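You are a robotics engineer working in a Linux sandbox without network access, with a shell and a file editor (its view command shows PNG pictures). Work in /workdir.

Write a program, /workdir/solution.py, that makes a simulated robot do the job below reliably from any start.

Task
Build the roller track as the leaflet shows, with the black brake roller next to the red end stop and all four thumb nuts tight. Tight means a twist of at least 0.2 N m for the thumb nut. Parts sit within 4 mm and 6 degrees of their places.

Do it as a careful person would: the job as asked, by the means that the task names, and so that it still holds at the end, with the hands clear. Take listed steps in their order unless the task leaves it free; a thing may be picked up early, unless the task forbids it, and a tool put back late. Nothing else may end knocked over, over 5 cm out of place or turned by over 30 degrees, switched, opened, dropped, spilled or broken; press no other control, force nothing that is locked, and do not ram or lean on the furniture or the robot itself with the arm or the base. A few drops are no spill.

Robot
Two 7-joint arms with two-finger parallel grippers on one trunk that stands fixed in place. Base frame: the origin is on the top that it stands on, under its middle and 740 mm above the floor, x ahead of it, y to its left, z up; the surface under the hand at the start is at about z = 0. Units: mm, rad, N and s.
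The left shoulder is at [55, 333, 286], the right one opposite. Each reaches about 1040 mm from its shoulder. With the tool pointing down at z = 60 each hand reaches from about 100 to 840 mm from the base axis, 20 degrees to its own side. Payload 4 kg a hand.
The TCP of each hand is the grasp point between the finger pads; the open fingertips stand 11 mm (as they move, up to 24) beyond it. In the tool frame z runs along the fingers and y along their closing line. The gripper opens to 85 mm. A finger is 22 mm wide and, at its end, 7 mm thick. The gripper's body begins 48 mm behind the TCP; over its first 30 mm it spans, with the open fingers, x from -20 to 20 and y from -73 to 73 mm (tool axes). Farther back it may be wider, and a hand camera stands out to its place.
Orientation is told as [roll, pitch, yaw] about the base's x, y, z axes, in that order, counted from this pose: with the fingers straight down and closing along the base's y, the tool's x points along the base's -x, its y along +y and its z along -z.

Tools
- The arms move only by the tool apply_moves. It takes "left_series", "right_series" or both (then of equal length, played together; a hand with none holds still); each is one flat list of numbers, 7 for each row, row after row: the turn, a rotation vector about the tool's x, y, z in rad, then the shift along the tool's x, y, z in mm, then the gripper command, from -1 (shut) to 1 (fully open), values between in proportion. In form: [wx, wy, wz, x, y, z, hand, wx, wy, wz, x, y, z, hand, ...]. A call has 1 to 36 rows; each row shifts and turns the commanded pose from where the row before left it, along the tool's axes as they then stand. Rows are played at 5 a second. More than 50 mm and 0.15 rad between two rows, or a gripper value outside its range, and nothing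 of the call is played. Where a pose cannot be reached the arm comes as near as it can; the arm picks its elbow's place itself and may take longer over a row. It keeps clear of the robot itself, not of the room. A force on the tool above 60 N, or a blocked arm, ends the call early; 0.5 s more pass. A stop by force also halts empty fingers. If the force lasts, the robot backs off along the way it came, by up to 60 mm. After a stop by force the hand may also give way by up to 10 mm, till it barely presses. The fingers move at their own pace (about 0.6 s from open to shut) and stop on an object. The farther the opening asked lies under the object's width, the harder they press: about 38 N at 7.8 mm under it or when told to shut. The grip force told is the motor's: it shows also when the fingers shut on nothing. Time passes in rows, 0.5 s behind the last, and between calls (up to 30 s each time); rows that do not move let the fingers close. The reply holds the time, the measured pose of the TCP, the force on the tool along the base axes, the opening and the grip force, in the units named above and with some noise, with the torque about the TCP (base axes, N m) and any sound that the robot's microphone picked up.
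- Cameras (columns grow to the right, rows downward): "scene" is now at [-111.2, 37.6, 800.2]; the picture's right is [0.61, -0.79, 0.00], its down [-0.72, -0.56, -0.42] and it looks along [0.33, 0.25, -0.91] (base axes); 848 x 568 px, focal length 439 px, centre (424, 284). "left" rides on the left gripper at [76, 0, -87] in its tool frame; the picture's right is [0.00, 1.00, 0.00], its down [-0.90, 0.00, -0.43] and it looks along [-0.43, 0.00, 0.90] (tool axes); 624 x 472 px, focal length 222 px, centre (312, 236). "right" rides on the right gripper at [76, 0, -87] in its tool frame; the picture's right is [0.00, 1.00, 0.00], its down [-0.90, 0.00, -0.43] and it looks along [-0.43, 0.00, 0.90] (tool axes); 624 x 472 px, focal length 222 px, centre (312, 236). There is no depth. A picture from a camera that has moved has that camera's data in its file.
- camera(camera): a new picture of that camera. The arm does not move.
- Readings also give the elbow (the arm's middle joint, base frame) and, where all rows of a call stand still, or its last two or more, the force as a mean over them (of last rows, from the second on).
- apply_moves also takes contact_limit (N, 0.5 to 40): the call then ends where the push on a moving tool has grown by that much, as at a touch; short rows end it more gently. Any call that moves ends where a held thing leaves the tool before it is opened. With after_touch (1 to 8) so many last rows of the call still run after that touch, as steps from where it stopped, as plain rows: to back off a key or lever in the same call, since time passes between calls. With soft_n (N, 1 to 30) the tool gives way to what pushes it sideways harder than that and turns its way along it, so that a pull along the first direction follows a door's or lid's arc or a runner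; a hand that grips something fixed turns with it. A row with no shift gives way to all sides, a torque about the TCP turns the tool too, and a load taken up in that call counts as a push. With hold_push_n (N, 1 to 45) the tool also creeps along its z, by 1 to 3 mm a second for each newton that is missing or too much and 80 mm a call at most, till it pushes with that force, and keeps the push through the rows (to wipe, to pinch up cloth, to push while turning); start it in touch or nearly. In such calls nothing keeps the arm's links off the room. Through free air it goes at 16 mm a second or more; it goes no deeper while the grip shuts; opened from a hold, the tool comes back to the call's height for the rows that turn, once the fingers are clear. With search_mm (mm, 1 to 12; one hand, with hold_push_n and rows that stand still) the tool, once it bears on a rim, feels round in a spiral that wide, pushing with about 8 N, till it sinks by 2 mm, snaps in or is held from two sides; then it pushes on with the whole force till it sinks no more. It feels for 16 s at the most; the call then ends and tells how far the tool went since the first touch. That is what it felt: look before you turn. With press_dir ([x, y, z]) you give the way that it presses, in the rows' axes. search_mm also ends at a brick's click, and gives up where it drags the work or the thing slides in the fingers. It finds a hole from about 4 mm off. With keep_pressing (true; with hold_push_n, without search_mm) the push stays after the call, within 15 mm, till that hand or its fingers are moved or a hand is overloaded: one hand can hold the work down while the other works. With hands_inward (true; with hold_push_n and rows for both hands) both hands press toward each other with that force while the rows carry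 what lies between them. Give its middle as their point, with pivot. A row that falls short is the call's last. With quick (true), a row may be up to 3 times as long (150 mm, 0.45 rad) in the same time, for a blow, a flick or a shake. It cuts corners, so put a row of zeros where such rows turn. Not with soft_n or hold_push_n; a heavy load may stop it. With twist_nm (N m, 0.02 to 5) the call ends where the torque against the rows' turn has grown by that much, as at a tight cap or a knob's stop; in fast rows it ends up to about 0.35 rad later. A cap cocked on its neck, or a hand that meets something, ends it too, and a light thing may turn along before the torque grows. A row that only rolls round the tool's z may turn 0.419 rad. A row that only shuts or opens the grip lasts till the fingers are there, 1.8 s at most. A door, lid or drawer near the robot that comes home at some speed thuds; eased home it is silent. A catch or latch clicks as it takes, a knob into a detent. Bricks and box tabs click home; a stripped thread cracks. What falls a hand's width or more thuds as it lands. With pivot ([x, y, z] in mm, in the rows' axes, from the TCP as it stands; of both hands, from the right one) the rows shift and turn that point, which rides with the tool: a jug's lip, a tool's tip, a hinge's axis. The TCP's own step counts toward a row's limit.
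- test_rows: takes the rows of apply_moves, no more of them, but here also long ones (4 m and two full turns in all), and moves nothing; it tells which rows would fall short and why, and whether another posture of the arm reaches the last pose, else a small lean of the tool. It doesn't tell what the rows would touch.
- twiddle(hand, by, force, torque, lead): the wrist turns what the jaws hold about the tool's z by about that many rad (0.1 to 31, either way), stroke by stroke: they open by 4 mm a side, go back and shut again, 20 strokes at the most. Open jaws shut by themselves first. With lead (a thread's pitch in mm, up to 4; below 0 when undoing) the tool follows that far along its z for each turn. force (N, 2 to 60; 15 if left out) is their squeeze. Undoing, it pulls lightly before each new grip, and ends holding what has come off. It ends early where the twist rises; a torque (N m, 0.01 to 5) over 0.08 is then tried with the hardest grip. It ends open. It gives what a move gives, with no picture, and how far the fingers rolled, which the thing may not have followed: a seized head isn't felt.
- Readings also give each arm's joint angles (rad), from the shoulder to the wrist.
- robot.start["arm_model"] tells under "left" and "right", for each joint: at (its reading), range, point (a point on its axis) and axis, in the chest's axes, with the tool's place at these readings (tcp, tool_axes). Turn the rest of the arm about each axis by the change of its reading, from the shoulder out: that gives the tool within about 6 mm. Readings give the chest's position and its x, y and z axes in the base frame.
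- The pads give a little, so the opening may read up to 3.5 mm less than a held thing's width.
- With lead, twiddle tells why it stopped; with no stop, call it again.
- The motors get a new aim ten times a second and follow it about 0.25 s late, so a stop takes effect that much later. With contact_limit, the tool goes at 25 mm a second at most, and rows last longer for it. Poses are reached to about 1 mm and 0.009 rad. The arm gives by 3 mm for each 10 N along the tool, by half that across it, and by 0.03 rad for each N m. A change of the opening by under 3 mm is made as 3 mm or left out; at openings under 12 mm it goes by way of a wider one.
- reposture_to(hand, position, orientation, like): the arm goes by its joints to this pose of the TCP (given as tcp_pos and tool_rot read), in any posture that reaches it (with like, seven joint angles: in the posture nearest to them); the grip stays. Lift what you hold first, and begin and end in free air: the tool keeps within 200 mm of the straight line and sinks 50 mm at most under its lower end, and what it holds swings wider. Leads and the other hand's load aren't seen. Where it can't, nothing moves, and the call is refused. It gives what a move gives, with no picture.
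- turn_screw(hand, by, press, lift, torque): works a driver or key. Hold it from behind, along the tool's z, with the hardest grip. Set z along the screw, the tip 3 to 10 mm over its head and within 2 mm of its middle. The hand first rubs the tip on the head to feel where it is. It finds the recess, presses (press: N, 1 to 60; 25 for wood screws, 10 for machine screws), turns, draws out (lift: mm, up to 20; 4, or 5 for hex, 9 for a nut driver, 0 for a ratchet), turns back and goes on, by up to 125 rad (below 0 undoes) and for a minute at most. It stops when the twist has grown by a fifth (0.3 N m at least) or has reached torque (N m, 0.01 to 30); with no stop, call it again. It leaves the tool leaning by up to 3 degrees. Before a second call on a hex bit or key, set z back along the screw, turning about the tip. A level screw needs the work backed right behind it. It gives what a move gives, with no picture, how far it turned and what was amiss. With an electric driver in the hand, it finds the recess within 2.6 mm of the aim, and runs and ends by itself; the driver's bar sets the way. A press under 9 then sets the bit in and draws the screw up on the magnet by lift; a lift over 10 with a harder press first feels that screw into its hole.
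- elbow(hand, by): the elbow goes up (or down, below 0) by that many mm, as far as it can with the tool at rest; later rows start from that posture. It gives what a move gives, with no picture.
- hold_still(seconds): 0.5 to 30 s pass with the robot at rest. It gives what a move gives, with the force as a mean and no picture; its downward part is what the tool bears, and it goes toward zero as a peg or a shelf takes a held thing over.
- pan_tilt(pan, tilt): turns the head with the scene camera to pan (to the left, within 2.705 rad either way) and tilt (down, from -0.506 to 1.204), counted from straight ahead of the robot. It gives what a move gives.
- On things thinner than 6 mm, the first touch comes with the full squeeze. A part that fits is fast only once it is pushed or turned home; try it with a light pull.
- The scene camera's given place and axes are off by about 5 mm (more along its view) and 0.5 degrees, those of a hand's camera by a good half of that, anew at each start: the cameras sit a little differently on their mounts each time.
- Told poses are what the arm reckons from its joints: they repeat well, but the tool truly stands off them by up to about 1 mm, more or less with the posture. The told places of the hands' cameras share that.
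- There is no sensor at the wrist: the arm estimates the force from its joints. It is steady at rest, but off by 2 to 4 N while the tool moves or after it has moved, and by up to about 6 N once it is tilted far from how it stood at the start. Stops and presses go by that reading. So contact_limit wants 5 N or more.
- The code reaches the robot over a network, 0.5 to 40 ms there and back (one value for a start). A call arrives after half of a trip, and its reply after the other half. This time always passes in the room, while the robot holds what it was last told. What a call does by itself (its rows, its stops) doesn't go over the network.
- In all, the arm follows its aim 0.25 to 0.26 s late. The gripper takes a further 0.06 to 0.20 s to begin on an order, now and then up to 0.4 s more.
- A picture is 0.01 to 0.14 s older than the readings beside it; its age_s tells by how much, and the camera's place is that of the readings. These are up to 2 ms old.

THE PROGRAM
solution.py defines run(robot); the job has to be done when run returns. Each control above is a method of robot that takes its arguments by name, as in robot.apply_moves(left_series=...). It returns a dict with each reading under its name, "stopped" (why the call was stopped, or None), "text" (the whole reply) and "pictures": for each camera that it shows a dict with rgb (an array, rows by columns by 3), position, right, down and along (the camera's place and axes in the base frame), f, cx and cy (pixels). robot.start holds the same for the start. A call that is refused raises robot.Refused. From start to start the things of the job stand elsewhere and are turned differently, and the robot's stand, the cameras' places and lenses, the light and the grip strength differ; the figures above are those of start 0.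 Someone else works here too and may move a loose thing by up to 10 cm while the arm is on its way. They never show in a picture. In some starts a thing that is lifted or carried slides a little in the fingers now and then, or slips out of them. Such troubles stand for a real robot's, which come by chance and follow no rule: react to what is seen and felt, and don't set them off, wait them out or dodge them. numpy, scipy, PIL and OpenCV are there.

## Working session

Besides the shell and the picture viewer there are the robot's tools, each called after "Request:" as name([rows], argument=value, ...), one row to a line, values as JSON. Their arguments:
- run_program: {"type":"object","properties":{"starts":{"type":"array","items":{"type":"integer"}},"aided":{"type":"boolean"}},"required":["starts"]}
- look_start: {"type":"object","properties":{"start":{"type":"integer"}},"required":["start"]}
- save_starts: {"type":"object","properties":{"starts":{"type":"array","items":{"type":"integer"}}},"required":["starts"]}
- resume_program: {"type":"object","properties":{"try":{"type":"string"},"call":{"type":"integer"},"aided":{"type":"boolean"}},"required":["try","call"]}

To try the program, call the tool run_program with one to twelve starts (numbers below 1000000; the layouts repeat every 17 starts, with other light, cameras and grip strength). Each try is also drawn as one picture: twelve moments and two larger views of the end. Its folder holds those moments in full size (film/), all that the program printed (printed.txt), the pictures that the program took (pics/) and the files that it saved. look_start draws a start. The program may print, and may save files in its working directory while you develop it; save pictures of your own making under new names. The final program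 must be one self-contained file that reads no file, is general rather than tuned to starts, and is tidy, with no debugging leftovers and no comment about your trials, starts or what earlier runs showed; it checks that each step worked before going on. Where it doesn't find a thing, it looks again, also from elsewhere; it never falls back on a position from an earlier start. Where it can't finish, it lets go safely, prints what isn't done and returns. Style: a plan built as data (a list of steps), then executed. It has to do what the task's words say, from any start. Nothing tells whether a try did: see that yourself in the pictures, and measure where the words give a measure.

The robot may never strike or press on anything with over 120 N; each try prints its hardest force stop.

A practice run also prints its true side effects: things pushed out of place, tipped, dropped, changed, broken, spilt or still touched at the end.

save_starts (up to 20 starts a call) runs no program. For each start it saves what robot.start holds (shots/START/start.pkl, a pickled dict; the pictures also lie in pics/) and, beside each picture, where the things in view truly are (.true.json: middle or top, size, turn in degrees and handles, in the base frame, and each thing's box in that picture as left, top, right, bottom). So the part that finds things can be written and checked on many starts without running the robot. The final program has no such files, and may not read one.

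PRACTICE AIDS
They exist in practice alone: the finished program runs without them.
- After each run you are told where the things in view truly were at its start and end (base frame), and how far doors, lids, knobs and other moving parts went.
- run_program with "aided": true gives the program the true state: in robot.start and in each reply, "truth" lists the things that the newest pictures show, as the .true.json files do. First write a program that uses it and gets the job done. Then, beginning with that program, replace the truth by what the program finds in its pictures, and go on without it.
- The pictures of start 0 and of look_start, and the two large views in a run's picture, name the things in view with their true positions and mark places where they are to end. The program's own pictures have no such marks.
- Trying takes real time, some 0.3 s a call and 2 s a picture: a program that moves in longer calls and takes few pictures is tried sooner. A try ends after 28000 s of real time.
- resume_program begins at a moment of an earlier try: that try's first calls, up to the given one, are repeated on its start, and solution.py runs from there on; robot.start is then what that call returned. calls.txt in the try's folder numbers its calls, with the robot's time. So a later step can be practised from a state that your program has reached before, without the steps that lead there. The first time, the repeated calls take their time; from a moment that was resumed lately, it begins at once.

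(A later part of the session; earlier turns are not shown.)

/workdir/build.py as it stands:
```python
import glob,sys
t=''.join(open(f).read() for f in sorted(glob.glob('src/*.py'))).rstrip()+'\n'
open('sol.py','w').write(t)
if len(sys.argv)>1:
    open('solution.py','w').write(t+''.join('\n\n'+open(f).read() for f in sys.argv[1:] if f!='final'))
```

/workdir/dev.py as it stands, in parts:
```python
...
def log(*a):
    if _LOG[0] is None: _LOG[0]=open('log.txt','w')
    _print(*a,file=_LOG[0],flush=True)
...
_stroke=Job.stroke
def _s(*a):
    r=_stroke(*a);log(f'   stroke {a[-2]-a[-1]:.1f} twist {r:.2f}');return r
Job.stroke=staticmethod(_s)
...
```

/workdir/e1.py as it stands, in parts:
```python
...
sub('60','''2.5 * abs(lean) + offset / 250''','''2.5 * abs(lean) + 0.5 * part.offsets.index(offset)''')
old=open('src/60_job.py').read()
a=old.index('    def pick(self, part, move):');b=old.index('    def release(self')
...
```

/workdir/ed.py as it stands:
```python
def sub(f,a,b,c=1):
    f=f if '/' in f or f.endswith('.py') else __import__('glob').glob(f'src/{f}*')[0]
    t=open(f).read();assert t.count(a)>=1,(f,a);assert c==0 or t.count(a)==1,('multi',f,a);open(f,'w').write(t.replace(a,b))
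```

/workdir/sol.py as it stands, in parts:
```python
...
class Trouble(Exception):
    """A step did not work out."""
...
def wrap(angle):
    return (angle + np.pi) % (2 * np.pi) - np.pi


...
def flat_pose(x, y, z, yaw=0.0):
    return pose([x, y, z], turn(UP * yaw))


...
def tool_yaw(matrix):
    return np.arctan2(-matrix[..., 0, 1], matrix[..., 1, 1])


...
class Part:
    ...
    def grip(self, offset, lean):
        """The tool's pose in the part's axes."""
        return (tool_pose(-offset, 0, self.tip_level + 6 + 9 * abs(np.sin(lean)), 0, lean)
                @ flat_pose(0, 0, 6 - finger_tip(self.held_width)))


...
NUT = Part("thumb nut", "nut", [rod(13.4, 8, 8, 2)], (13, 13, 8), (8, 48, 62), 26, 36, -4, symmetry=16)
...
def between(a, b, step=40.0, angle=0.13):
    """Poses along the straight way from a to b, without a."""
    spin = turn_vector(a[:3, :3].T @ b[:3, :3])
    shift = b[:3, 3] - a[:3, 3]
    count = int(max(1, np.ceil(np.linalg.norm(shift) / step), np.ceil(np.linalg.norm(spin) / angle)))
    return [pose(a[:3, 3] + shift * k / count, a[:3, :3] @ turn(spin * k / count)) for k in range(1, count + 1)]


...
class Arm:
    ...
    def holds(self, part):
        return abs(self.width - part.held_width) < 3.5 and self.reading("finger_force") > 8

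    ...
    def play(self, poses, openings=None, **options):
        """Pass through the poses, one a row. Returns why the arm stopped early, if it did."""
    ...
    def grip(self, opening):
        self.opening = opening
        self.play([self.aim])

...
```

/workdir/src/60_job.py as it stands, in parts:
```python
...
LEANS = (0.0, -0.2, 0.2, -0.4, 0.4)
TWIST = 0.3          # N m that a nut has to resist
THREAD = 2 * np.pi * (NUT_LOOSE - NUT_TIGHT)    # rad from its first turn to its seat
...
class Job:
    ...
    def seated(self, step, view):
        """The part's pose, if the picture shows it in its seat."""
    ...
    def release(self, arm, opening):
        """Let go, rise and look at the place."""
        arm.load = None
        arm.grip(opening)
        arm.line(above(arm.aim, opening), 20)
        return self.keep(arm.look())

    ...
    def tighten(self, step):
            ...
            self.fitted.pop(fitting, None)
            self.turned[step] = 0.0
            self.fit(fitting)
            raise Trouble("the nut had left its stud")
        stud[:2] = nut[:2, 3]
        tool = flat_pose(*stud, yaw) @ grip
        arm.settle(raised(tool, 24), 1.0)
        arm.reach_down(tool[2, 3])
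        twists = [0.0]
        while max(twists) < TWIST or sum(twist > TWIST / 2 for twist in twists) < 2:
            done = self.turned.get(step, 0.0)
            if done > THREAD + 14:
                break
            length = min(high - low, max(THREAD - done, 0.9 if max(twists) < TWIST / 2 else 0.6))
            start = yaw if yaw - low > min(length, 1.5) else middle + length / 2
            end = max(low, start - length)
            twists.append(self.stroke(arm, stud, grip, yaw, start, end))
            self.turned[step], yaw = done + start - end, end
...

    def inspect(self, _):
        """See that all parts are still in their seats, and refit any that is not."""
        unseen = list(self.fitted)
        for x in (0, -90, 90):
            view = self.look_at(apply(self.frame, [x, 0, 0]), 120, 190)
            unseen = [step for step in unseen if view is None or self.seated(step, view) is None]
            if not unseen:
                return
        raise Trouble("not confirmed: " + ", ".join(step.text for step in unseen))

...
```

```bash
cd /workdir && grep STROKE runs/014_start1/log.txt; tail -20 runs/014_start1/log.txt | cut -c1-330
```

```text
STROKE 4.81 done 4.8 0.17 0.01 -0.01 None
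STROKE 4.80 done 9.6 0.0 -0.04 0.0 None
STROKE 4.80 done 14.4 -0.03 -0.05 -0.07 None
STROKE 4.81 done 19.2 0.13 -0.06 -0.09 None
STROKE 4.81 done 24.0 0.01 0.02 -0.05 None
STROKE 4.79 done 28.8 -0.12 0.07 0.02 None
STROKE 4.80 done 33.6 -0.12 -0.01 -0.11 None
STROKE 1.60 done 35.2 -0.04 0.05 0.03 None
STROKE 1.59 done 36.8 -0.03 -0.03 -0.1 None
STROKE 1.60 done 38.4 0.0 0.06 0.03 None
STROKE 0.69 done 39.1 -0.02 -0.11 0.04 stopped in row 6 (right hand): the torque grew by the amount asked; the commanded pose is now the measured one
STROKE 0.86 done 40.0 0.05 -0.39 -0.07 stopped in row 8 (right hand): the torque grew by the amount asked; the commanded pose is now the measured one
STROKE 0.11 done 40.1 -0.11 -0.06 -0.01 stopped in row 3 (right hand): the torque grew by the amount asked; the commanded pose is now the measured one
STROKE 0.13 done 40.2 -0.14 0.04 -0.04 stopped in row 3 (right hand): the torque grew by the amount asked; the commanded pose is now the measured one
STROKE 0.15 done 40.3 -0.01 0.0 -0.11 stopped in row 3 (right hand): the torque grew by the amount asked; the commanded pose is now the measured one
STROKE 0.18 done 40.5 -0.04 -0.03 -0.13 stopped in row 3 (right hand): the torque grew by the amount asked; the commanded pose is now the measured one
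STROKE 0.12 done 40.6 -0.1 0.02 -0.02 stopped in row 3 (right hand): the torque grew by the amount asked; the commanded pose is now the measured one
STROKE 0.19 done 40.8 -0.1 0.06 0.0 stopped in row 3 (right hand): the torque grew by the amount asked; the commanded pose is now the measured one
STROKE 0.17 done 41.0 -0.17 -0.1 -0.11 stopped in row 3 (right hand): the torque grew by the amount asked; the commanded pose is now the measured one
STROKE 0.13 done 41.1 -0.14 -0.06 -0.08 stopped in row 3 (right hand): the torque grew by the amount asked; the commanded pose is now the measured one
STROKE 0.14 done 41.3 0.01 0.04 0.04 stopped in row 3 (right hand): the torque grew by the amount asked; the commanded pose is now the measured one
STROKE 0.12 done 41.4 -0.13 -0.12 -0.13 stopped in row 3 (right hand): the torque grew by the amount asked; the commanded pose is now the measured one
   [56 apply r 12 t=384.7] {'twist_nm': 0.28} [236.9  21.9  76.1] w 25.7 23.4 F [ 1.8 -1.   0.4] Tz 0.06 q [ 0.3  1.3 -1.6 -0.6] stopped in row 3 (right hand): the torque grew by the amount asked; the commanded pose is now the measured one
   [57 apply r 1 t=385.7]  [236.9  21.9  76.1] w 35.9 0.0 F [ 0.8 -0.1  0.2] Tz 0.0 q [ 0.3  1.3 -1.6 -0.6] 
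STROKE 0.19 done 40.8 -0.1 0.06 0.0 stopped in row 3 (right hand): the torque grew by the amount asked; the commanded pose is now the measured one
   [58 apply r 3 t=387.2]  [237.   22.8  76.7] w 26.1 22.0 F [ 0.2 -0.8 -0.1] Tz -0.17 q [ 0.3  1.3 -1.6 -0.4] 
   [59 apply r 12 t=388.3] {'twist_nm': 0.28} [237.1  22.6  76.6] w 25.7 22.7 F [ 1.2 -0.1  0.6] Tz -0.1 q [ 0.3  1.3 -1.6 -0.5] stopped in row 3 (right hand): the torque grew by the amount asked; the commanded pose is now the measured one
   [60 apply r 1 t=389.4]  [237.2  23.4  76.4] w 36.7 0.0 F [ 0.7  2.3 -0.5] Tz -0.11 q [ 0.3  1.3 -1.6 -0.5] 
STROKE 0.17 done 41.0 -0.17 -0.1 -0.11 stopped in row 3 (right hand): the torque grew by the amount asked; the commanded pose is now the measured one
   [61 apply r 3 t=391.4]  [237.1  22.5  76.5] w 26.1 22.7 F [ 2.1  0.2 -1.9] Tz -0.14 q [ 0.3  1.3 -1.6 -0.4] 
   [62 apply r 12 t=392.4] {'twist_nm': 0.28} [237.   22.6  76.5] w 25.4 22.4 F [1.  0.  0.2] Tz -0.06 q [ 0.3  1.3 -1.6 -0.5] stopped in row 3 (right hand): the torque grew by the amount asked; the commanded pose is now the measured one
   [63 apply r 1 t=393.3]  [236.9  22.6  76.5] w 36.3 0.1 F [0.4 0.2 0. ] Tz -0.08 q [ 0.3  1.3 -1.6 -0.5] 
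STROKE 0.13 done 41.1 -0.14 -0.06 -0.08 stopped in row 3 (right hand): the torque grew by the amount asked; the commanded pose is now the measured one
   [64 apply r 3 t=395.2]  [237.1  22.   76.5] w 25.7 22.7 F [ 3.6 -2.4 -0.2] Tz 0.01 q [ 0.3  1.3 -1.6 -0.4] 
   [65 apply r 12 t=396.3] {'twist_nm': 0.28} [237.   22.7  76.6] w 25.4 22.2 F [ 2.5 -0.1 -2.1] Tz 0.04 q [ 0.3  1.3 -1.6 -0.5] stopped in row 3 (right hand): the torque grew by the amount asked; the commanded pose is now the measured one
   [66 apply r 1 t=397.2]  [236.6  22.8  76.5] w 36.3 0.1 F [ 2.2 -0.2 -1.5] Tz 0.04 q [ 0.3  1.3 -1.6 -0.5] 
STROKE 0.14 done 41.3 0.01 0.04 0.04 stopped in row 3 (right hand): the torque grew by the amount asked; the commanded pose is now the measured one
   [67 apply r 3 t=399.0]  [237.1  22.   76.5] w 26.1 23.0 F [ 1.4 -1.6  1.7] Tz -0.13 q [ 0.3  1.3 -1.6 -0.4] 
   [68 apply r 12 t=400.0] {'twist_nm': 0.28} [237.   22.2  76.5] w 25.0 23.2 F [ 2.4 -0.4 -0.2] Tz -0.12 q [ 0.3  1.3 -1.6 -0.5] stopped in row 3 (right hand): the torque grew by the amount asked; the commanded pose is now the measured one
   [69 apply r 1 t=400.9]  [237.   22.2  76.4] w 36.3 0.1 F [ 1.9 -0.3 -0.2] Tz -0.13 q [ 0.3  1.3 -1.6 -0.5] 
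STROKE 0.12 done 41.4 -0.13 -0.12 -0.13 stopped in row 3 (right hand): the torque grew by the amount asked; the commanded pose is now the measured one
END 69 400.9
```

```bash
cd /workdir && grep -il twiddle runs/*/printed.txt runs/*/calls.txt runs/*/log.txt 2>/dev/null; grep -n -i twiddle x*.py e1.py | head; for d in runs/013_*; do echo $d $(grep -o "w 2[5-6]\.[0-9] [0-9.]*" $d/log.txt | awk '{s+=$3;n++} END{if(n)print s/n}') $(grep "stroke" $d/log.txt | awk '{printf "%s/%s ",$2,$4}' | cut -c1-420); done
```

```text
runs/007_start13/printed.txt
runs/007_start13/calls.txt
x1.py:48:        s=a.call('twiddle',hand='left',by=25,lead=1.0,torque=0.35);print(robot.n,p6(a.tool),s,a.width,a.reading('torque'));a.look();true('thumb nut',P[:2,3])
runs/013_start0
runs/013_start1 22.7287 2.9/-0.01 4.8/-0.09 4.8/0.11 4.8/0.19 4.8/-0.03 4.8/0.01 4.8/-0.01 4.8/-0.01 1.2/-0.02 0.6/0.14 0.6/0.16 0.6/0.19 0.6/0.25 0.6/-0.01 0.6/0.15 0.6/0.01 0.6/0.01 0.6/-0.21 0.6/0.09 0.6/0.29 0.6/-0.04 0.6/-0.01 0.6/0.05 0.6/0.04 0.6/0.15 0.6/0.16 0.6/0.07 0.6/0.10 0.6/-0.01 0.6/-0.07 0.6/0.06 0.6/0.09 0.6/0.13 3.1/-0.06 4.8/0.00 4.8/0.18 4.8/0.04 4.8/0.11 4.8/-0.06 4.8/-0.07 4.8/0.07 1.0/0.03 0.6/0.05 0.6/0.11 0.6/0.32
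runs/013_start12 26.7524 2.8/-0.01 4.8/-0.02 4.8/0.03 4.8/0.09 4.8/0.03 4.8/0.05 4.8/0.07 4.8/0.09 1.3/0.02 0.9/0.19 0.6/0.29 0.6/-0.02 0.6/0.14 0.6/0.24 0.6/0.22 0.6/-0.01 0.6/0.10 0.6/0.28 0.6/0.45 4.8/-0.02 4.8/-0.01 4.8/-0.03 4.8/0.06 4.8/0.02 4.8/0.02 4.8/0.04 4.1/0.10 0.9/0.19 0.6/0.33 2.6/0.09 2.6/0.02 2.6/-0.01 2.6/-0.04 2.6/0.04 2.6/0.09 2.3/0.03 2.6/0.00 2.6/-0.02 2.6/0.01 2.6/0.02 2.2/0.07 2.6/0.27
runs/013_start14
runs/013_start15
runs/013_start2 24.8068 2.8/-0.04 2.8/0.21 2.8/0.00 2.8/0.11 2.8/0.07 2.8/-0.17 2.8/-0.07 2.3/0.12 2.8/0.10 2.8/0.11 2.8/-0.07 2.8/-0.08 1.9/0.13 2.7/0.22 0.6/0.28 0.6/0.26 0.6/0.32 4.8/0.04 4.8/-0.02 4.8/0.12 4.8/-0.03 4.8/-0.12 4.8/-0.02 4.8/0.09 4.1/-0.04 0.9/0.27 0.6/0.11 0.6/0.34 4.8/0.04 4.8/0.06 4.8/0.22 4.8/0.04 4.8/0.20 4.8/0.08 4.8/0.04 4.1/0.07 0.6/0.31 3.4/-0.04 4.8/-0.05 4.8/-0.05 4.8/-0.02 4.8/-0.03 4.8/0.11 4.8/-0.05 4.8/-0.0
runs/013_start3 41.7843 4.8/0.16 4.8/0.00 4.8/0.14 4.8/-0.01 4.8/-0.16 4.8/-0.01 4.8/-0.05 4.1/0.09 0.6/0.26 0.6/0.78 4.8/-0.09 4.8/0.07 4.8/0.05 4.8/0.06 4.8/-0.06 4.8/0.16 4.8/0.01 4.1/-0.01 0.6/0.13 0.6/0.39 3.2/0.06 4.8/0.03 4.8/-0.01 4.8/-0.13 4.8/0.10 4.8/0.12 4.8/0.03 4.8/-0.03 0.9/-0.09 0.9/0.73 0.6/0.43 2.5/0.03 4.8/-0.03 4.8/-0.10 4.8/-0.03 4.8/-0.06 4.8/0.06 4.8/0.03 4.8/0.01 1.6/0.00 0.9/0.36 0.6/0.70
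runs/013_start4 27.8231 4.8/0.05 4.8/0.04 4.8/0.03 4.8/0.05 4.8/0.02 4.8/0.11 4.8/0.02 4.1/0.03 0.9/0.26 0.6/0.29 0.6/0.46 4.8/0.04 4.8/0.09 4.8/0.08 4.8/-0.09 4.8/-0.02 4.8/0.14 4.8/-0.13 4.1/0.04 0.9/0.24 0.6/0.21 0.6/0.16 0.6/0.06 0.6/0.29 0.6/0.25 0.6/0.16 0.6/0.19 0.6/0.19 0.6/0.26 0.6/0.09 0.6/0.07 0.6/0.18 0.6/0.30 4.8/-0.07 4.8/0.19 4.8/-0.13 4.8/0.10 4.8/-0.07 4.8/0.05 4.8/-0.02 4.1/-0.06 0.6/0.03 0.6/0.32 4.8/0.20 4.8/0.04 4.8/-0.
runs/013_start5 26.7828 2.9/0.01 4.8/-0.10 4.8/0.02 4.8/-0.10 4.8/0.02 4.8/0.18 4.8/0.05 4.8/-0.05 1.2/0.08 0.6/0.08 0.6/0.38 4.8/0.00 4.8/-0.07 4.8/-0.12 4.8/-0.07 4.8/-0.01 4.8/0.06 4.8/0.07 4.1/0.12 0.9/0.48 0.6/-0.13 0.6/0.10 0.6/0.29 2.9/0.02 2.9/0.07 2.9/0.07 2.9/-0.07 2.9/-0.14 2.9/0.02 2.9/-0.01 2.9/0.07 2.9/-0.02 2.9/0.12 2.9/-0.05 2.9/-0.10 2.9/0.11 0.9/0.17 0.6/0.36 4.8/-0.02 4.8/-0.03 4.8/-0.09 4.8/0.09 4.8/0.04 4.8/0.04 4.8/-0.
runs/013_start7 41.8143
runs/013_start8 43.7667 2.8/-0.01 2.8/-0.07 2.8/-0.04 2.8/-0.09 2.8/-0.04 2.8/-0.07 2.8/-0.04 2.8/0.04 2.8/-0.01 2.8/-0.03 1.7/0.09 2.8/0.03 2.8/0.60 2.2/0.59 0.6/0.20 4.8/0.01 4.8/0.00 4.8/0.08 4.8/-0.02 4.8/-0.01 4.8/0.05 4.8/-0.02 4.1/0.04 0.9/0.38 0.6/0.29 4.8/0.03 4.8/-0.02 4.8/0.05 4.8/0.04 4.8/0.02 4.8/0.02 4.8/-0.01 4.1/0.06 0.9/0.61 0.6/0.05 0.6/0.27 4.8/0.02 4.8/0.01 4.8/0.01 4.8/0.00 4.8/0.08 4.8/0.01 4.8/0.02 4.1/0.17 0.6/0.40
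runs/013_start9 22.7947 4.5/0.01 4.8/0.03 4.8/0.04 4.8/-0.02 4.8/-0.02 4.8/0.00 4.8/0.00 4.4/-0.05 0.9/0.00 0.9/0.08 0.9/-0.02 0.9/0.05 0.9/0.00 0.9/0.34 0.6/0.11 0.6/0.19 1.6/0.03 2.7/0.00 2.7/-0.03 2.7/0.09 2.7/-0.05 2.7/0.04 2.7/0.04 2.7/0.20 2.7/0.03 2.7/0.13 2.7/0.06 2.7/0.02 2.7/0.12 2.7/-0.02 1.0/0.03 0.6/0.03 0.6/0.06 0.6/0.01 0.6/0.05 0.6/0.03 0.6/0.04 0.6/0.30 4.8/-0.12 4.8/0.10 4.8/0.03 4.8/-0.01 4.8/0.08 4.8/0.01 4.8/0.23 4.1/-0
```

```bash
cd /workdir && grep -i -B1 -A4 twiddle runs/007_start13/printed.txt | cut -c1-600; grep -i -B1 -A1 twiddle runs/007_start13/calls.txt | cut -c1-300
```

```text
  true thumb nut [323.0, 172.0, 62.0] -160.0 0
   [150 twiddle t=278.3] fingers rolled: 15.533 | strokes: 6
150 [ 322.8  172.9   77.  2020.9 2404.1  -15.5] None 38.1 [0.16, 0.03, 0.3]
  true thumb nut [323.0, 172.0, 60.0] 32.0 0
   [152 twiddle t=337.4] fingers rolled: 12.566 | strokes: 5
152 [  323.6   172.     76.2 -2029.3 -2397.      9. ] None 38.1 [-0.03, -0.04, 0.24]
  true thumb nut [323.0, 172.0, 58.0] 31.0 0
   [154 twiddle t=400.2] fingers rolled: 9.756 | strokes: 6 | stopped: the twist at the wrist rose to the torque asked for
154 [  322.5   172.3    74.6  1414.9 -2782.3    -3.3] the twist at the wrist rose to the torque asked for 38.1 [0.02, -0.05, 0.22]
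  true thumb nut [323.0, 172.0, 56.0] 166.0 0
  true thumb nut [323.0, 172.0, 56.0] 166.0 0
  in frame [-151.4    68.29   56.  ]
149 215.8 s camera
150 278.3 s twiddle
151 278.3 s camera
152 337.4 s twiddle
153 337.4 s camera
154 400.2 s twiddle
155 400.2 s camera
```

```bash
cd /workdir && cat > _e.py <<'EOF'
from ed import sub
import re
t=open('src/60_job.py').read()
a=t.index("        twists = [0.0]\n");b=t.index("    def inspect(self, _):")
t=t[:a]+'''        stops = 0
        while stops < 2 and self.turned.get(step, 0.0) < THREAD + 20:
            done = self.turned.get(step, 0.0)
            running = done < THREAD - 3
            length = min(high - low, THREAD - 2 - done if running else 2.0)
            start = yaw if yaw - low > min(length, 1.5) else middle + length / 2
            yaw, resisted = self.stroke(arm, stud, grip, yaw, start, max(low, start - length), not running)
            self.turned[step] = done + start - yaw
            stops = stops + 1 if resisted else 0
        start = max(yaw, low + 0.4)    # a stop by twist eases back a little, so a plain stroke comes last
        self.stroke(arm, stud, grip, yaw, start, start - 0.4, False)
        view = self.release(arm, NUT.opening)
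        if stops < 2 or self.seated(step, view) is None:
            self.turned[step] = THREAD / 2
            raise Trouble("the nut is not tight")

    @staticmethod
    def stroke(arm, stud, grip, yaw, start, end, feeling):
        """Turn back open from yaw to start, then shut toward end. Returns the yaw reached and if the nut resisted."""
        def roll(a, b, fast):
            step = 0.4 if fast and grip[2, 2] < -0.999 else 0.14
            return [flat_pose(*stud, angle) @ grip for angle in np.linspace(a, b, int(abs(b - a) / step) + 2)]

        back = roll(yaw, start, True)
        arm.aim = arm.tool
        back = [arm.aim] + between(arm.aim, back[0]) + back[1:]
        stopped = arm.play(back + back[-1:], [NUT.opening] * len(back) + [0])
        if stopped or not arm.holds(NUT):
            raise Trouble(stopped or "the fingers did not get the nut")
        arm.opening = 0
        stopped = arm.play(roll(start, end, not feeling)[1:], **{"twist_nm": TWIST} if feeling else {})
        if stopped and "torque grew" not in stopped:
            raise Trouble(stopped)
        return end + wrap(tool_yaw(arm.tool) - end), bool(stopped)

'''+t[b:]
t=t.replace("TWIST = 0.3          # N m that a nut has to resist","TWIST = 0.28         # N m that a nut has to resist, twice in a row")
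open('src/60_job.py','w').write(t)
sub('dev.py',"r=_stroke(*a);log(f'   stroke {a[-2]-a[-1]:.1f} twist {r:.2f}');return r","r=_stroke(*a);log(f'   stroke {a[-3]-r[0]:.1f} {\"STOP\" if r[1] else \"feel\" if a[-1] else \"-\"}');return r")
EOF
python3 _e.py && python3 build.py dev.py && nproc && (time python3 mock.py 2>&1 | cut -c1-260)
```

```text
2
0 calr96/93/98/96 call98/100/100/96 trL trL trL-0.2 trL-0.2 brL-0.2 enL-0.2 guL guL-0.4(2.1) thL [l4.8] thL [l4.8] thR [r4.8] thR-0.4 [r4.8] | rows 684 gap 26 top 141 2s
1 calr95/100/100/98 call100/96/100/96 trL trL-0.2 trR trR brR enR guR guR thR [r4.8] thR-0.2 [r4.8] thR-0.4 [l4.8] th missing [l4.8] | rows 704 gap 26 top 139 2s
2 calr100/96/98/96 call96/98/100/100 trL-0.2 trL-0.2 trL-0.2 trL-0.2 brL enL guL guR thR+0.4 [l2.8-0.4] thL [l4.8] thL [l4.8] thR-0.2 [r4.8] | rows 821 gap 27 top 139 2s
3 calr100/100/100/96 call100/99/100/96 trL trL trL trL brL enR guR guR-0.2 thR [r4.8] thR-0.2 [r4.8] thL-0.2(2.3) [l4.8] thL+0.4(2.3) [l4.8] | rows 713 gap 13 top 139 2s
4 calr95/88/98/96 call97/100/100/98 trL trL trL trL-0.2 brL enL-0.2 guL guL-0.2 thL [l4.8] thL [l4.8] thR [r4.8] thR [r4.8] | rows 646 gap 35 top 141 2s
5 calr95/91/98/96 call98/95/100/97 trL trL-0.2 trL-0.2 trL-0.2(2.0) brL-0.4(2.0) enR guL guL-0.2(2.7) thL [l4.8] thL [l4.8] thR [r3.0] thR-0.2 [r4.8] | rows 749 gap 16 top 139 2s
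6 calr94/88/89/96 call100/99/100/96 trL trL trL trL brL-0.2 enL-0.2 guL guL thL [l4.8] thL [l4.8] thR [r4.8] thR-0.2 [r4.8] | rows 680 gap 39 top 141 2s
7 calr100/99/100/96 call93/100/97/100 trL-0.2 trL-0.2 trL trL brL enL guL guL thR [r4.8] thR+0.2 [l4.8] thL [l4.8] thL-0.2 [l4.8] | rows 716 gap 28 top 139 2s
8 calr100/96/98/96 call95/100/99/100 trL-0.2 trL-0.2 trL-0.2 trL-0.2 brL enL guL guL-0.4(2.3) thL-0.2 [l3.0-0.4] thL [l4.8] thL [l4.8] thL [l4.8] | rows 635 gap 16 top 139 2s
9 calr100/100/100/96 call96/100/99/100 trR trR trL-0.4(2.8) trL-0.4(2.3) brL-0.4(2.5) enL guL guL thR [r4.8] thR-0.2 [r2.6] thR-0.2 [r4.8] thL-0.2 [l4.8] | rows 746 gap 23 top 139 2s
10 calr100/100/100/96 call96/100/97/100 trL trL trL-0.2 trL-0.2 brL-0.2 enL guL guL thL-0.2 [r4.8] thR [r4.8] thL [l4.8] thL-0.2 [l4.8] | rows 710 gap 23 top 139 2s
11 calr100/100/100/96 call96/100/97/100 trL trL trL trL brL enL guL guL thL-0.2 [r4.8] thL [l4.8] thL [l4.8] thL [l4.8] | rows 710 gap 24 top 139 2s
12 calr96/82/86/96 call96/100/100/95 trL trL trL trL brL enL guL guL thL-0.2 [l4.8] thL-0.4 [l4.8] thL-0.4 [r4.8] thR+0.4 [l4.8] | rows 714 gap 29 top 139 2s
13 calr100/98/100/96 call100/100/100/96 trL-0.2 trL-0.2 trL-0.2 trL-0.2 brL-0.2 enR guR guR-0.2 thR-0.2 [r4.8] thL [l4.8] thL-0.2 [l4.8] thL-0.2 [l4.8] | rows 771 gap 21 top 139 2s
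14 calr100/98/100/96 call100/98/96/100 trL trL trR trR-0.2(2.2) brR enR guR guR-0.2 thR-0.2 [r4.8] thR [r4.8] thR [r4.8] thR [r4.8] | rows 633 gap 18 top 139 1s
15 calr96/96/100/96 call100/98/96/100 trL trL+0.2 trR trR brR enR guR guR-0.2 thR [r3.3] thR [r4.8] thR [r4.8] thR [r4.8] | rows 629 gap 14 top 139 1s
16 calr100/98/100/95 call100/96/100/95 trL trL trL trL brL enR guR guR thR [r4.8] thR-0.4 [r4.8] thR-0.4 [l4.8] thL-0.2(2.1) [l4.8] | rows 774 gap 22 top 139 2s
real	0m28.415s
user	0m27.576s
sys	0m0.986s
```

Request:
run_program(starts=[6,10,11,16,14,15,19,25,29,20], aided=true)

```text
start 6: the program ran to its end; ended at 1114 s after 534 calls; force stops 0; side effects: none; picture: runs/015_start6/film.png
truly, at the start (base frame, mm): track roller middle [241.0, 901.0, 22.0], turned 81.0 degrees; track roller middle [234.0, 859.0, 22.0], turned 81.0 degrees; track roller middle [220.0, 774.0, 22.0], turned 81.0 degrees; track roller middle [213.0, 731.0, 22.0], turned 81.0 degrees; brake roller middle [228.0, 822.0, 22.0], turned 81.0 degrees; end stop middle [384.0, 103.0, 26.0], turned 79.0 degrees; guide rail middle [408.0, 255.0, 16.0], turned 0.0 degrees; guide rail middle [438.0, 205.0, 16.0], turned -2.0 degrees; thumb nut middle [74.0, 159.0, 8.0], turned 175.0 degrees; thumb nut middle [185.0, 48.0, 8.0], turned 174.0 degrees; thumb nut middle [131.0, 236.0, 8.0], turned 111.0 degrees; thumb nut middle [244.0, 84.0, 8.0], turned 75.0 degrees; network card middle [380.0, -50.0, 26.0], turned -90.0 degrees; roll guide middle [285.0, -25.0, 27.0], turned -90.0 degrees; roll guide middle [285.0, -75.0, 27.0], turned -90.0 degrees; roller rest middle [227.0, 819.0, 6.0], turned -99.0 degrees
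truly, at the end (base frame, mm): track roller middle [305.0, 446.0, 30.0], turned 90.0 degrees; track roller middle [305.0, 495.0, 30.0], turned 90.0 degrees; track roller middle [306.0, 545.0, 30.0], turned 90.0 degrees; track roller middle [306.0, 596.0, 30.0], turned 90.0 degrees; brake roller middle [306.0, 395.0, 30.0], turned 90.0 degrees; end stop middle [304.0, 355.0, 40.0], turned 90.0 degrees; guide rail middle [237.0, 471.0, 56.0], turned 90.0 degrees; guide rail middle [374.0, 470.0, 56.0], turned -90.0 degrees; thumb nut middle [373.0, 318.0, 56.0], turned -169.0 degrees; thumb nut middle [237.0, 318.0, 56.0], turned 86.0 degrees; thumb nut middle [373.0, 622.0, 56.0], turned 57.0 degrees; thumb nut middle [237.0, 622.0, 56.0], turned -21.0 degrees; spare printer cover middle [375.0, -645.0, 32.0], turned -90.0 degrees; battery pack middle [225.0, -680.0, 28.0], turned -90.0 degrees; bearing clip middle [215.0, -620.0, 9.0], turned -90.0 degrees; bearing clip middle [215.0, -565.0, 9.0], turned -90.0 degrees
fit track roller 3: the fingers came down on something
fit guide rail 1: stopped in row 5 (left hand): the held thing left the tool; the commanded pose is now the measured one
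fit thumb nut 1: stopped in row 11 (left hand): the held thing left the tool; the commanded pose is now the measured one
tighten thumb nut 2: the fingers did not get the nut
tighten thumb nut 2: the nut is not tight
tighten thumb nut 2: the fingers did not get the nut
tighten thumb nut 4: the fingers did not get the nut
tighten thumb nut 4: the fingers did not get the nut
tighten thumb nut 4: the nut is not tight
The track is built.

start 10: the program ran to its end; ended at 1140 s after 531 calls; force stops 0; side effects: none; picture: runs/015_start10/film.png
truly, at the start (base frame, mm): track roller middle [342.0, 493.0, 22.0], turned 65.0 degrees; track roller middle [324.0, 454.0, 22.0], turned 65.0 degrees; track roller middle [287.0, 376.0, 22.0], turned 65.0 degrees; track roller middle [269.0, 337.0, 22.0], turned 65.0 degrees; brake roller middle [308.0, 420.0, 22.0], turned 65.0 degrees; end stop middle [396.0, -285.0, 26.0], turned -56.0 degrees; guide rail middle [340.0, -145.0, 16.0], turned 0.0 degrees; guide rail middle [340.0, -197.0, 16.0], turned 0.0 degrees; thumb nut middle [124.0, -137.0, 8.0], turned 79.0 degrees; thumb nut middle [162.0, -331.0, 8.0], turned 64.0 degrees; thumb nut middle [254.0, -263.0, 8.0], turned 118.0 degrees; thumb nut middle [472.0, -405.0, 8.0], turned -88.0 degrees; leaflet middle [560.0, 98.0, 133.0], turned -91.0 degrees; roller rest middle [307.0, 417.0, 6.0], turned -115.0 degrees; yellow route label middle [266.0, 756.0, 75.0], turned -90.0 degrees
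truly, at the end (base frame, mm): track roller middle [306.0, 195.0, 30.0], turned 90.0 degrees; track roller middle [306.0, 146.0, 30.0], turned 90.0 degrees; track roller middle [305.0, 45.0, 30.0], turned 90.0 degrees; track roller middle [305.0, 96.0, 30.0], turned 90.0 degrees; brake roller middle [304.0, -5.0, 30.0], turned 90.0 degrees; end stop middle [304.0, -45.0, 40.0], turned -90.0 degrees; guide rail middle [237.0, 71.0, 56.0], turned 90.0 degrees; guide rail middle [372.0, 70.0, 56.0], turned 90.0 degrees; thumb nut middle [237.0, -82.0, 56.0], turned -96.0 degrees; thumb nut middle [373.0, -82.0, 56.0], turned -8.0 degrees; thumb nut middle [373.0, 222.0, 56.0], turned -8.0 degrees; thumb nut middle [237.0, 222.0, 56.0], turned 176.0 degrees; yellow route label middle [266.0, 756.0, 75.0], turned -90.0 degrees; purple route label middle [266.0, 817.0, 75.0], turned -90.0 degrees; print head middle [305.0, -605.0, 19.0], turned -90.0 degrees; narrow label roll middle [405.0, -605.0, 37.0], turned 0.0 degrees
tighten thumb nut 2: the fingers did not get the nut
tighten thumb nut 2: the nut is not tight
tighten thumb nut 2: stopped in row 7 (right hand): the held thing left the tool; the commanded pose is now the measured one
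tighten thumb nut 3: the fingers did not get the nut
tighten thumb nut 3: the nut is not tight
fit thumb nut 4: the fingers did not get the thumb nut
tighten thumb nut 4: the fingers did not get the nut
tighten thumb nut 4: the fingers did not get the nut
The track is built.

start 11: the program ran to its end; ended at 746 s after 382 calls; force stops 0; side effects: none; picture: runs/015_start11/film.png
truly, at the start (base frame, mm): track roller middle [382.0, 505.0, 22.0], turned 80.0 degrees; track roller middle [375.0, 463.0, 22.0], turned 80.0 degrees; track roller middle [360.0, 378.0, 22.0], turned 80.0 degrees; track roller middle [353.0, 336.0, 22.0], turned 80.0 degrees; brake roller middle [368.0, 426.0, 22.0], turned 80.0 degrees; end stop middle [393.0, -277.0, 26.0], turned -87.0 degrees; guide rail middle [345.0, -145.0, 16.0], turned -5.0 degrees; guide rail middle [379.0, -211.0, 16.0], turned 2.0 degrees; thumb nut middle [63.0, -101.0, 8.0], turned -158.0 degrees; thumb nut middle [71.0, -208.0, 8.0], turned -167.0 degrees; thumb nut middle [157.0, -234.0, 8.0], turned 103.0 degrees; thumb nut middle [185.0, -290.0, 8.0], turned -103.0 degrees; roller rest middle [368.0, 423.0, 6.0], turned -100.0 degrees; yellow route label middle [266.0, 756.0, 75.0], turned -90.0 degrees; leaflet middle [592.0, 201.0, 133.0], turned -88.0 degrees; purple route label middle [266.0, 817.0, 75.0], turned -90.0 degrees
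truly, at the end (base frame, mm): track roller middle [306.0, 95.0, 30.0], turned 90.0 degrees; track roller middle [306.0, 45.0, 30.0], turned 90.0 degrees; track roller middle [304.0, 145.0, 30.0], turned 90.0 degrees; track roller middle [305.0, 195.0, 30.0], turned 90.0 degrees; brake roller middle [304.0, -5.0, 30.0], turned 90.0 degrees; end stop middle [304.0, -45.0, 40.0], turned -90.0 degrees; guide rail middle [236.0, 69.0, 56.0], turned -90.0 degrees; guide rail middle [372.0, 70.0, 56.0], turned 90.0 degrees; thumb nut middle [237.0, 222.0, 56.0], turned -165.0 degrees; thumb nut middle [237.0, -82.0, 56.0], turned 127.0 degrees; thumb nut middle [373.0, 222.0, 56.0], turned 98.0 degrees; thumb nut middle [373.0, -82.0, 56.0], turned 171.0 degrees; yellow route label middle [266.0, 756.0, 75.0], turned -90.0 degrees; purple route label middle [266.0, 817.0, 75.0], turned -90.0 degrees; narrow label roll middle [405.0, -605.0, 37.0], turned 0.0 degrees; print head middle [305.0, -605.0, 19.0], turned -90.0 degrees
fit thumb nut 2: the fingers did not get the thumb nut
tighten thumb nut 4: the fingers did not get the nut
check the track: not confirmed: fit the end stop
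Not done: check the track

start 16: the program ran to its end; ended at 864 s after 405 calls; force stops 0; side effects: none; picture: runs/015_start16/film.png
truly, at the start (base frame, mm): track roller middle [440.0, 378.0, 22.0], turned 70.0 degrees; track roller middle [425.0, 338.0, 22.0], turned 70.0 degrees; track roller middle [396.0, 257.0, 22.0], turned 70.0 degrees; track roller middle [381.0, 217.0, 22.0], turned 70.0 degrees; brake roller middle [412.0, 303.0, 22.0], turned 70.0 degrees; end stop middle [542.0, -380.0, 26.0], turned -85.0 degrees; guide rail middle [302.0, -225.0, 16.0], turned -174.0 degrees; guide rail middle [387.0, -293.0, 16.0], turned -1.0 degrees; thumb nut middle [158.0, -363.0, 8.0], turned -101.0 degrees; thumb nut middle [207.0, -460.0, 8.0], turned 120.0 degrees; thumb nut middle [213.0, -396.0, 8.0], turned 89.0 degrees; thumb nut middle [388.0, -413.0, 8.0], turned 38.0 degrees; leaflet middle [611.0, -45.0, 133.0], turned -89.0 degrees; roller rest middle [411.0, 300.0, 6.0], turned -110.0 degrees
truly, at the end (base frame, mm): track roller middle [305.0, -4.0, 30.0], turned 90.0 degrees; track roller middle [305.0, -54.0, 30.0], turned 90.0 degrees; track roller middle [306.0, 45.0, 30.0], turned 90.0 degrees; track roller middle [305.0, 95.0, 30.0], turned 90.0 degrees; brake roller middle [306.0, -104.0, 30.0], turned 90.0 degrees; end stop middle [304.0, -145.0, 40.0], turned -90.0 degrees; guide rail middle [238.0, -31.0, 56.0], turned 90.0 degrees; guide rail middle [374.0, -30.0, 56.0], turned -90.0 degrees; thumb nut middle [373.0, -182.0, 56.0], turned 165.0 degrees; thumb nut middle [237.0, -182.0, 56.0], turned 86.0 degrees; thumb nut middle [373.0, 122.0, 56.0], turned 7.0 degrees; thumb nut middle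 [237.0, 122.0, 56.0], turned 86.0 degrees; purple route label middle [266.0, 717.0, 75.0], turned -90.0 degrees; yellow route label middle [266.0, 656.0, 75.0], turned -90.0 degrees; label dispenser middle [301.0, 778.0, 38.0], turned -90.0 degrees; narrow label roll middle [405.0, -705.0, 37.0], turned 0.0 degrees
tighten thumb nut 1: the fingers did not get the nut
tighten thumb nut 3: the fingers did not get the nut
tighten thumb nut 4: the fingers did not get the nut
The track is built.

start 14: the program ran to its end; ended at 240 s after 211 calls; force stops 0; side effects: none; picture: runs/015_start14/film.png
truly, at the start (base frame, mm): track roller middle [117.0, 216.0, 22.0], turned 102.0 degrees; track roller middle [126.0, 174.0, 22.0], turned 102.0 degrees; track roller middle [144.0, 90.0, 22.0], turned 102.0 degrees; track roller middle [153.0, 48.0, 22.0], turned 102.0 degrees; brake roller middle [133.0, 138.0, 22.0], turned 102.0 degrees; end stop middle [653.0, -329.0, 26.0], turned -40.0 degrees; guide rail middle [339.0, -387.0, 16.0], turned 28.0 degrees; guide rail middle [521.0, -323.0, 16.0], turned 45.0 degrees; thumb nut middle [566.0, -449.0, 8.0], turned 157.0 degrees; thumb nut middle [401.0, -558.0, 8.0], turned 169.0 degrees; thumb nut middle [499.0, -440.0, 8.0], turned 15.0 degrees; thumb nut middle [680.0, -424.0, 8.0], turned -176.0 degrees; leaflet middle [523.0, 67.0, 133.0], turned -45.0 degrees; peel bar middle [601.0, -594.0, 14.0], turned -45.0 degrees; roll guide middle [643.0, -523.0, 27.0], turned -45.0 degrees; roll guide middle [679.0, -559.0, 27.0], turned -45.0 degrees
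truly, at the end (base frame, mm): track roller middle [325.0, -176.0, 30.0], turned 135.0 degrees; track roller middle [290.0, -141.0, 30.0], turned 135.0 degrees; track roller middle [255.0, -105.0, 30.0], turned 135.0 degrees; track roller middle [219.0, -70.0, 30.0], turned 135.0 degrees; brake roller middle [360.0, -212.0, 30.0], turned 135.0 degrees; end stop middle [389.0, -241.0, 40.0], turned -45.0 degrees; guide rail middle [339.0, -387.0, 16.0], turned 28.0 degrees; guide rail middle [358.0, -111.0, 67.0], turned 134.0 degrees; thumb nut middle [566.0, -449.0, 8.0], turned 157.0 degrees; thumb nut middle [401.0, -558.0, 8.0], turned 169.0 degrees; thumb nut middle [499.0, -440.0, 8.0], turned 15.0 degrees; thumb nut middle [680.0, -424.0, 8.0], turned -176.0 degrees
fit guide rail 1: the guide rail is not in its seat
fit guide rail 1: the guide rail is not in its seat
fit guide rail 1: the fingers did not get the guide rail
fit guide rail 1: the fingers did not get the guide rail
fit guide rail 1: the fingers did not get the guide rail
fit guide rail 1: the fingers did not get the guide rail
Not done: fit guide rail 1; fit guide rail 2; fit thumb nut 1; tighten thumb nut 1; fit thumb nut 2; tighten thumb nut 2; fit thumb nut 3; tighten thumb nut 3; fit thumb nut 4; tighten thumb nut 4; check the track

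start 15: the program ran to its end; ended at 1021 s after 489 calls; force stops 0; side effects: none; picture: runs/015_start15/film.png
truly, at the start (base frame, mm): track roller middle [107.0, 209.0, 22.0], turned 136.0 degrees; track roller middle [138.0, 179.0, 22.0], turned 136.0 degrees; track roller middle [200.0, 119.0, 22.0], turned 136.0 degrees; track roller middle [231.0, 89.0, 22.0], turned 136.0 degrees; brake roller middle [165.0, 153.0, 22.0], turned 136.0 degrees; end stop middle [733.0, -306.0, 26.0], turned -6.0 degrees; guide rail middle [370.0, -397.0, 16.0], turned -140.0 degrees; guide rail middle [565.0, -322.0, 16.0], turned 45.0 degrees; thumb nut middle [347.0, -503.0, 8.0], turned -36.0 degrees; thumb nut middle [523.0, -599.0, 8.0], turned 96.0 degrees; thumb nut middle [525.0, -467.0, 8.0], turned 140.0 degrees; thumb nut middle [649.0, -364.0, 8.0], turned -166.0 degrees; leaflet middle [515.0, 77.0, 133.0], turned -45.0 degrees; roll guide middle [643.0, -523.0, 27.0], turned -45.0 degrees; peel bar middle [601.0, -594.0, 14.0], turned -45.0 degrees; roll guide middle [679.0, -559.0, 27.0], turned -45.0 degrees
truly, at the end (base frame, mm): track roller middle [325.0, -177.0, 30.0], turned -45.0 degrees; track roller middle [289.0, -142.0, 30.0], turned 135.0 degrees; track roller middle [254.0, -106.0, 30.0], turned 135.0 degrees; track roller middle [219.0, -71.0, 30.0], turned 135.0 degrees; brake roller middle [360.0, -213.0, 30.0], turned 135.0 degrees; end stop middle [388.0, -241.0, 40.0], turned -45.0 degrees; guide rail middle [259.0, -207.0, 56.0], turned 135.0 degrees; guide rail middle [355.0, -111.0, 56.0], turned -45.0 degrees; thumb nut middle [367.0, -315.0, 56.0], turned -100.0 degrees; thumb nut middle [463.0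, -219.0, 56.0], turned -15.0 degrees; thumb nut middle [152.0, -100.0, 56.0], turned 121.0 degrees; thumb nut middle [248.0, -4.0, 56.0], turned -106.0 degrees
fit track roller 3: the fingers came down on something
tighten thumb nut 1: the fingers did not get the nut
tighten thumb nut 1: the fingers did not get the nut
tighten thumb nut 1: the nut is not tight
tighten thumb nut 3: the fingers did not get the nut
tighten thumb nut 3: the fingers did not get the nut
tighten thumb nut 3: the nut is not tight
The track is built.

start 19: the program ran to its end; ended at 238 s after 212 calls; force stops 0; side effects: none; picture: runs/015_start19/film.png
truly, at the start (base frame, mm): track roller middle [286.0, 671.0, 22.0], turned 116.0 degrees; track roller middle [305.0, 633.0, 22.0], turned 116.0 degrees; track roller middle [342.0, 555.0, 22.0], turned 116.0 degrees; track roller middle [361.0, 516.0, 22.0], turned 116.0 degrees; brake roller middle [321.0, 599.0, 22.0], turned 116.0 degrees; end stop middle [430.0, -91.0, 26.0], turned -87.0 degrees; guide rail middle [328.0, 53.0, 16.0], turned 4.0 degrees; guide rail middle [340.0, 3.0, 16.0], turned 0.0 degrees; thumb nut middle [32.0, 107.0, 8.0], turned -178.0 degrees; thumb nut middle [98.0, -152.0, 8.0], turned -50.0 degrees; thumb nut middle [305.0, -68.0, 8.0], turned 62.0 degrees; thumb nut middle [224.0, -142.0, 8.0], turned -173.0 degrees; roller rest middle [322.0, 596.0, 6.0], turned -64.0 degrees; leaflet middle [576.0, 383.0, 133.0], turned -86.0 degrees; roll guide middle [285.0, -225.0, 27.0], turned -90.0 degrees; network card middle [380.0, -250.0, 26.0], turned -90.0 degrees
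truly, at the end (base frame, mm): track roller middle [305.0, 245.0, 30.0], turned 90.0 degrees; track roller middle [304.0, 295.0, 30.0], turned 90.0 degrees; track roller middle [305.0, 346.0, 30.0], turned 90.0 degrees; track roller middle [305.0, 395.0, 30.0], turned 90.0 degrees; brake roller middle [305.0, 194.0, 30.0], turned 90.0 degrees; end stop middle [304.0, 155.0, 40.0], turned -90.0 degrees; guide rail middle [328.0, 53.0, 16.0], turned 4.0 degrees; guide rail middle [372.0, 271.0, 56.0], turned 90.0 degrees; thumb nut middle [32.0, 107.0, 8.0], turned -178.0 degrees; thumb nut middle [98.0, -152.0, 8.0], turned -50.0 degrees; thumb nut middle [305.0, -68.0, 8.0], turned 62.0 degrees; thumb nut middle [224.0, -142.0, 8.0], turned -173.0 degrees; spare printer base middle [301.0, -620.0, 28.0], turned -90.0 degrees; bearing clip middle [215.0, -765.0, 9.0], turned -90.0 degrees; spare printer cover middle [375.0, -845.0, 32.0], turned -90.0 degrees; bearing clip middle [215.0, -820.0, 9.0], turned -90.0 degrees
fit track roller 3: the fingers came down on something
fit guide rail 1: the guide rail is not in its seat
fit guide rail 1: the fingers did not get the guide rail
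fit guide rail 1: the fingers did not get the guide rail
fit guide rail 1: the fingers did not get the guide rail
fit guide rail 1: the fingers did not get the guide rail
fit guide rail 1: the fingers did not get the guide rail
Not done: fit guide rail 1; fit guide rail 2; fit thumb nut 1; tighten thumb nut 1; fit thumb nut 2; tighten thumb nut 2; fit thumb nut 3; tighten thumb nut 3; fit thumb nut 4; tighten thumb nut 4; check the track

start 25: the program ran to its end; ended at 1185 s after 514 calls; force stops 0; side effects: none; picture: runs/015_start25/film.png
truly, at the start (base frame, mm): track roller middle [188.0, 692.0, 22.0], turned 114.0 degrees; track roller middle [205.0, 653.0, 22.0], turned 114.0 degrees; track roller middle [240.0, 574.0, 22.0], turned 114.0 degrees; track roller middle [258.0, 535.0, 22.0], turned 114.0 degrees; brake roller middle [221.0, 618.0, 22.0], turned 114.0 degrees; end stop middle [437.0, -86.0, 26.0], turned 124.0 degrees; guide rail middle [241.0, 51.0, 16.0], turned 2.0 degrees; guide rail middle [335.0, 4.0, 16.0], turned 1.0 degrees; thumb nut middle [185.0, -52.0, 8.0], turned 153.0 degrees; thumb nut middle [108.0, -159.0, 8.0], turned 177.0 degrees; thumb nut middle [291.0, -52.0, 8.0], turned -5.0 degrees; thumb nut middle [283.0, -147.0, 8.0], turned 90.0 degrees; leaflet middle [574.0, 303.0, 133.0], turned -93.0 degrees; roller rest middle [222.0, 616.0, 6.0], turned -66.0 degrees; yellow route label middle [266.0, 956.0, 75.0], turned -90.0 degrees
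truly, at the end (base frame, mm): track roller middle [304.0, 296.0, 30.0], turned 90.0 degrees; track roller middle [304.0, 246.0, 30.0], turned 90.0 degrees; track roller middle [305.0, 396.0, 30.0], turned 90.0 degrees; track roller middle [305.0, 346.0, 30.0], turned 90.0 degrees; brake roller middle [304.0, 195.0, 30.0], turned 90.0 degrees; end stop middle [304.0, 155.0, 40.0], turned 90.0 degrees; guide rail middle [237.0, 270.0, 56.0], turned 90.0 degrees; guide rail middle [372.0, 270.0, 56.0], turned 90.0 degrees; thumb nut middle [373.0, 422.0, 56.0], turned 148.0 degrees; thumb nut middle [237.0, 118.0, 56.0], turned 134.0 degrees; thumb nut middle [237.0, 422.0, 56.0], turned -103.0 degrees; thumb nut middle [373.0, 118.0, 56.0], turned 9.0 degrees; spare printer base middle [301.0, -620.0, 28.0], turned -90.0 degrees; bearing clip middle [215.0, -765.0, 9.0], turned -90.0 degrees; spare printer cover middle [375.0, -845.0, 32.0], turned -90.0 degrees; bearing clip middle [215.0, -820.0, 9.0], turned -90.0 degrees
tighten thumb nut 1: the fingers did not get the nut
tighten thumb nut 1: the fingers did not get the nut
tighten thumb nut 1: the nut is not tight
tighten thumb nut 1: the fingers did not get the nut
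tighten thumb nut 2: the fingers did not get the nut
tighten thumb nut 2: the fingers did not get the nut
tighten thumb nut 2: the nut had left its stud
tighten thumb nut 2: the fingers did not get the nut
The track is built.

start 29: the program ran to its end; ended at 893 s after 420 calls; force stops 0; side effects: none; picture: runs/015_start29/film.png
truly, at the start (base frame, mm): track roller middle [262.0, 946.0, 22.0], turned 110.0 degrees; track roller middle [277.0, 906.0, 22.0], turned 110.0 degrees; track roller middle [307.0, 825.0, 22.0], turned 110.0 degrees; track roller middle [321.0, 785.0, 22.0], turned 110.0 degrees; brake roller middle [290.0, 871.0, 22.0], turned 110.0 degrees; end stop middle [407.0, 172.0, 26.0], turned 156.0 degrees; guide rail middle [438.0, 514.0, 16.0], turned -96.0 degrees; guide rail middle [383.0, 312.0, 16.0], turned 0.0 degrees; thumb nut middle [40.0, 183.0, 8.0], turned 7.0 degrees; thumb nut middle [191.0, 99.0, 8.0], turned -12.0 degrees; thumb nut middle [200.0, 194.0, 8.0], turned 81.0 degrees; thumb nut middle [247.0, 257.0, 8.0], turned 62.0 degrees; network card middle [380.0, 0.0, 26.0], turned -90.0 degrees; roll guide middle [285.0, 25.0, 27.0], turned -90.0 degrees; roll guide middle [285.0, -25.0, 27.0], turned -90.0 degrees; narrow label roll middle [405.0, -155.0, 37.0], turned 0.0 degrees
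truly, at the end (base frame, mm): track roller middle [305.0, 496.0, 30.0], turned 90.0 degrees; track roller middle [304.0, 546.0, 30.0], turned 90.0 degrees; track roller middle [305.0, 596.0, 30.0], turned 90.0 degrees; track roller middle [305.0, 646.0, 30.0], turned 90.0 degrees; brake roller middle [305.0, 445.0, 30.0], turned 90.0 degrees; end stop middle [303.0, 405.0, 40.0], turned 90.0 degrees; guide rail middle [236.0, 521.0, 56.0], turned 90.0 degrees; guide rail middle [372.0, 519.0, 56.0], turned -90.0 degrees; thumb nut middle [373.0, 368.0, 56.0], turned -65.0 degrees; thumb nut middle [237.0, 368.0, 58.0], turned -145.0 degrees; thumb nut middle [373.0, 672.0, 56.0], turned -29.0 degrees; battery pack middle [225.0, -630.0, 28.0], turned -90.0 degrees; spare printer cover middle [375.0, -595.0, 32.0], turned -90.0 degrees; bearing clip middle [215.0, -570.0, 9.0], turned -90.0 degrees; bearing clip middle [215.0, -515.0, 9.0], turned -90.0 degrees; spare printer base middle [301.0, -370.0, 28.0], turned -90.0 degrees
tighten thumb nut 2: the fingers did not get the nut
tighten thumb nut 3: the fingers did not get the nut
tighten thumb nut 3: the fingers did not get the nut
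The track is built.

start 20: the program ran to its end; ended at 226 s after 203 calls; force stops 0; side effects: none; picture: runs/015_start20/film.png
truly, at the start (base frame, mm): track roller middle [415.0, 470.0, 22.0], turned 85.0 degrees; track roller middle [411.0, 427.0, 22.0], turned 85.0 degrees; track roller middle [403.0, 341.0, 22.0], turned 85.0 degrees; track roller middle [399.0, 299.0, 22.0], turned 85.0 degrees; brake roller middle [407.0, 390.0, 22.0], turned 85.0 degrees; end stop middle [447.0, -269.0, 26.0], turned -79.0 degrees; guide rail middle [430.0, 21.0, 16.0], turned 86.0 degrees; guide rail middle [189.0, -197.0, 16.0], turned -176.0 degrees; thumb nut middle [156.0, -314.0, 8.0], turned -166.0 degrees; thumb nut middle [150.0, -375.0, 8.0], turned -51.0 degrees; thumb nut middle [315.0, -262.0, 8.0], turned 99.0 degrees; thumb nut middle [422.0, -330.0, 8.0], turned -145.0 degrees; leaflet middle [592.0, 33.0, 133.0], turned -97.0 degrees; roller rest middle [407.0, 387.0, 6.0], turned -95.0 degrees
truly, at the end (base frame, mm): track roller middle [305.0, 45.0, 30.0], turned 90.0 degrees; track roller middle [305.0, 95.0, 30.0], turned 90.0 degrees; track roller middle [304.0, 145.0, 30.0], turned 90.0 degrees; track roller middle [305.0, 196.0, 30.0], turned 90.0 degrees; brake roller middle [305.0, -5.0, 30.0], turned 90.0 degrees; end stop middle [304.0, -45.0, 40.0], turned -90.0 degrees; guide rail middle [372.0, 70.0, 56.0], turned 90.0 degrees; guide rail middle [189.0, -197.0, 16.0], turned -176.0 degrees; thumb nut middle [156.0, -314.0, 8.0], turned -166.0 degrees; thumb nut middle [150.0, -375.0, 8.0], turned -51.0 degrees; thumb nut middle [315.0, -262.0, 8.0], turned 99.0 degrees; thumb nut middle [422.0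, -330.0, 8.0], turned -145.0 degrees; narrow label roll middle [405.0, -605.0, 37.0], turned 0.0 degrees; print head middle [305.0, -605.0, 19.0], turned -90.0 degrees; platen roller middle [229.0, -603.0, 17.0], turned 0.0 degrees; parts board middle [330.0, -605.0, 6.0], turned -90.0 degrees
fit track roller 3: the fingers came down on something
fit guide rail 1: the guide rail is not in its seat
fit guide rail 1: the fingers did not get the guide rail
fit guide rail 1: the fingers did not get the guide rail
fit guide rail 1: the fingers did not get the guide rail
fit guide rail 1: the fingers did not get the guide rail
fit guide rail 1: the fingers did not get the guide rail
Not done: fit guide rail 1; fit guide rail 2; fit thumb nut 1; tighten thumb nut 1; fit thumb nut 2; tighten thumb nut 2; fit thumb nut 3; tighten thumb nut 3; fit thumb nut 4; tighten thumb nut 4; check the track
```

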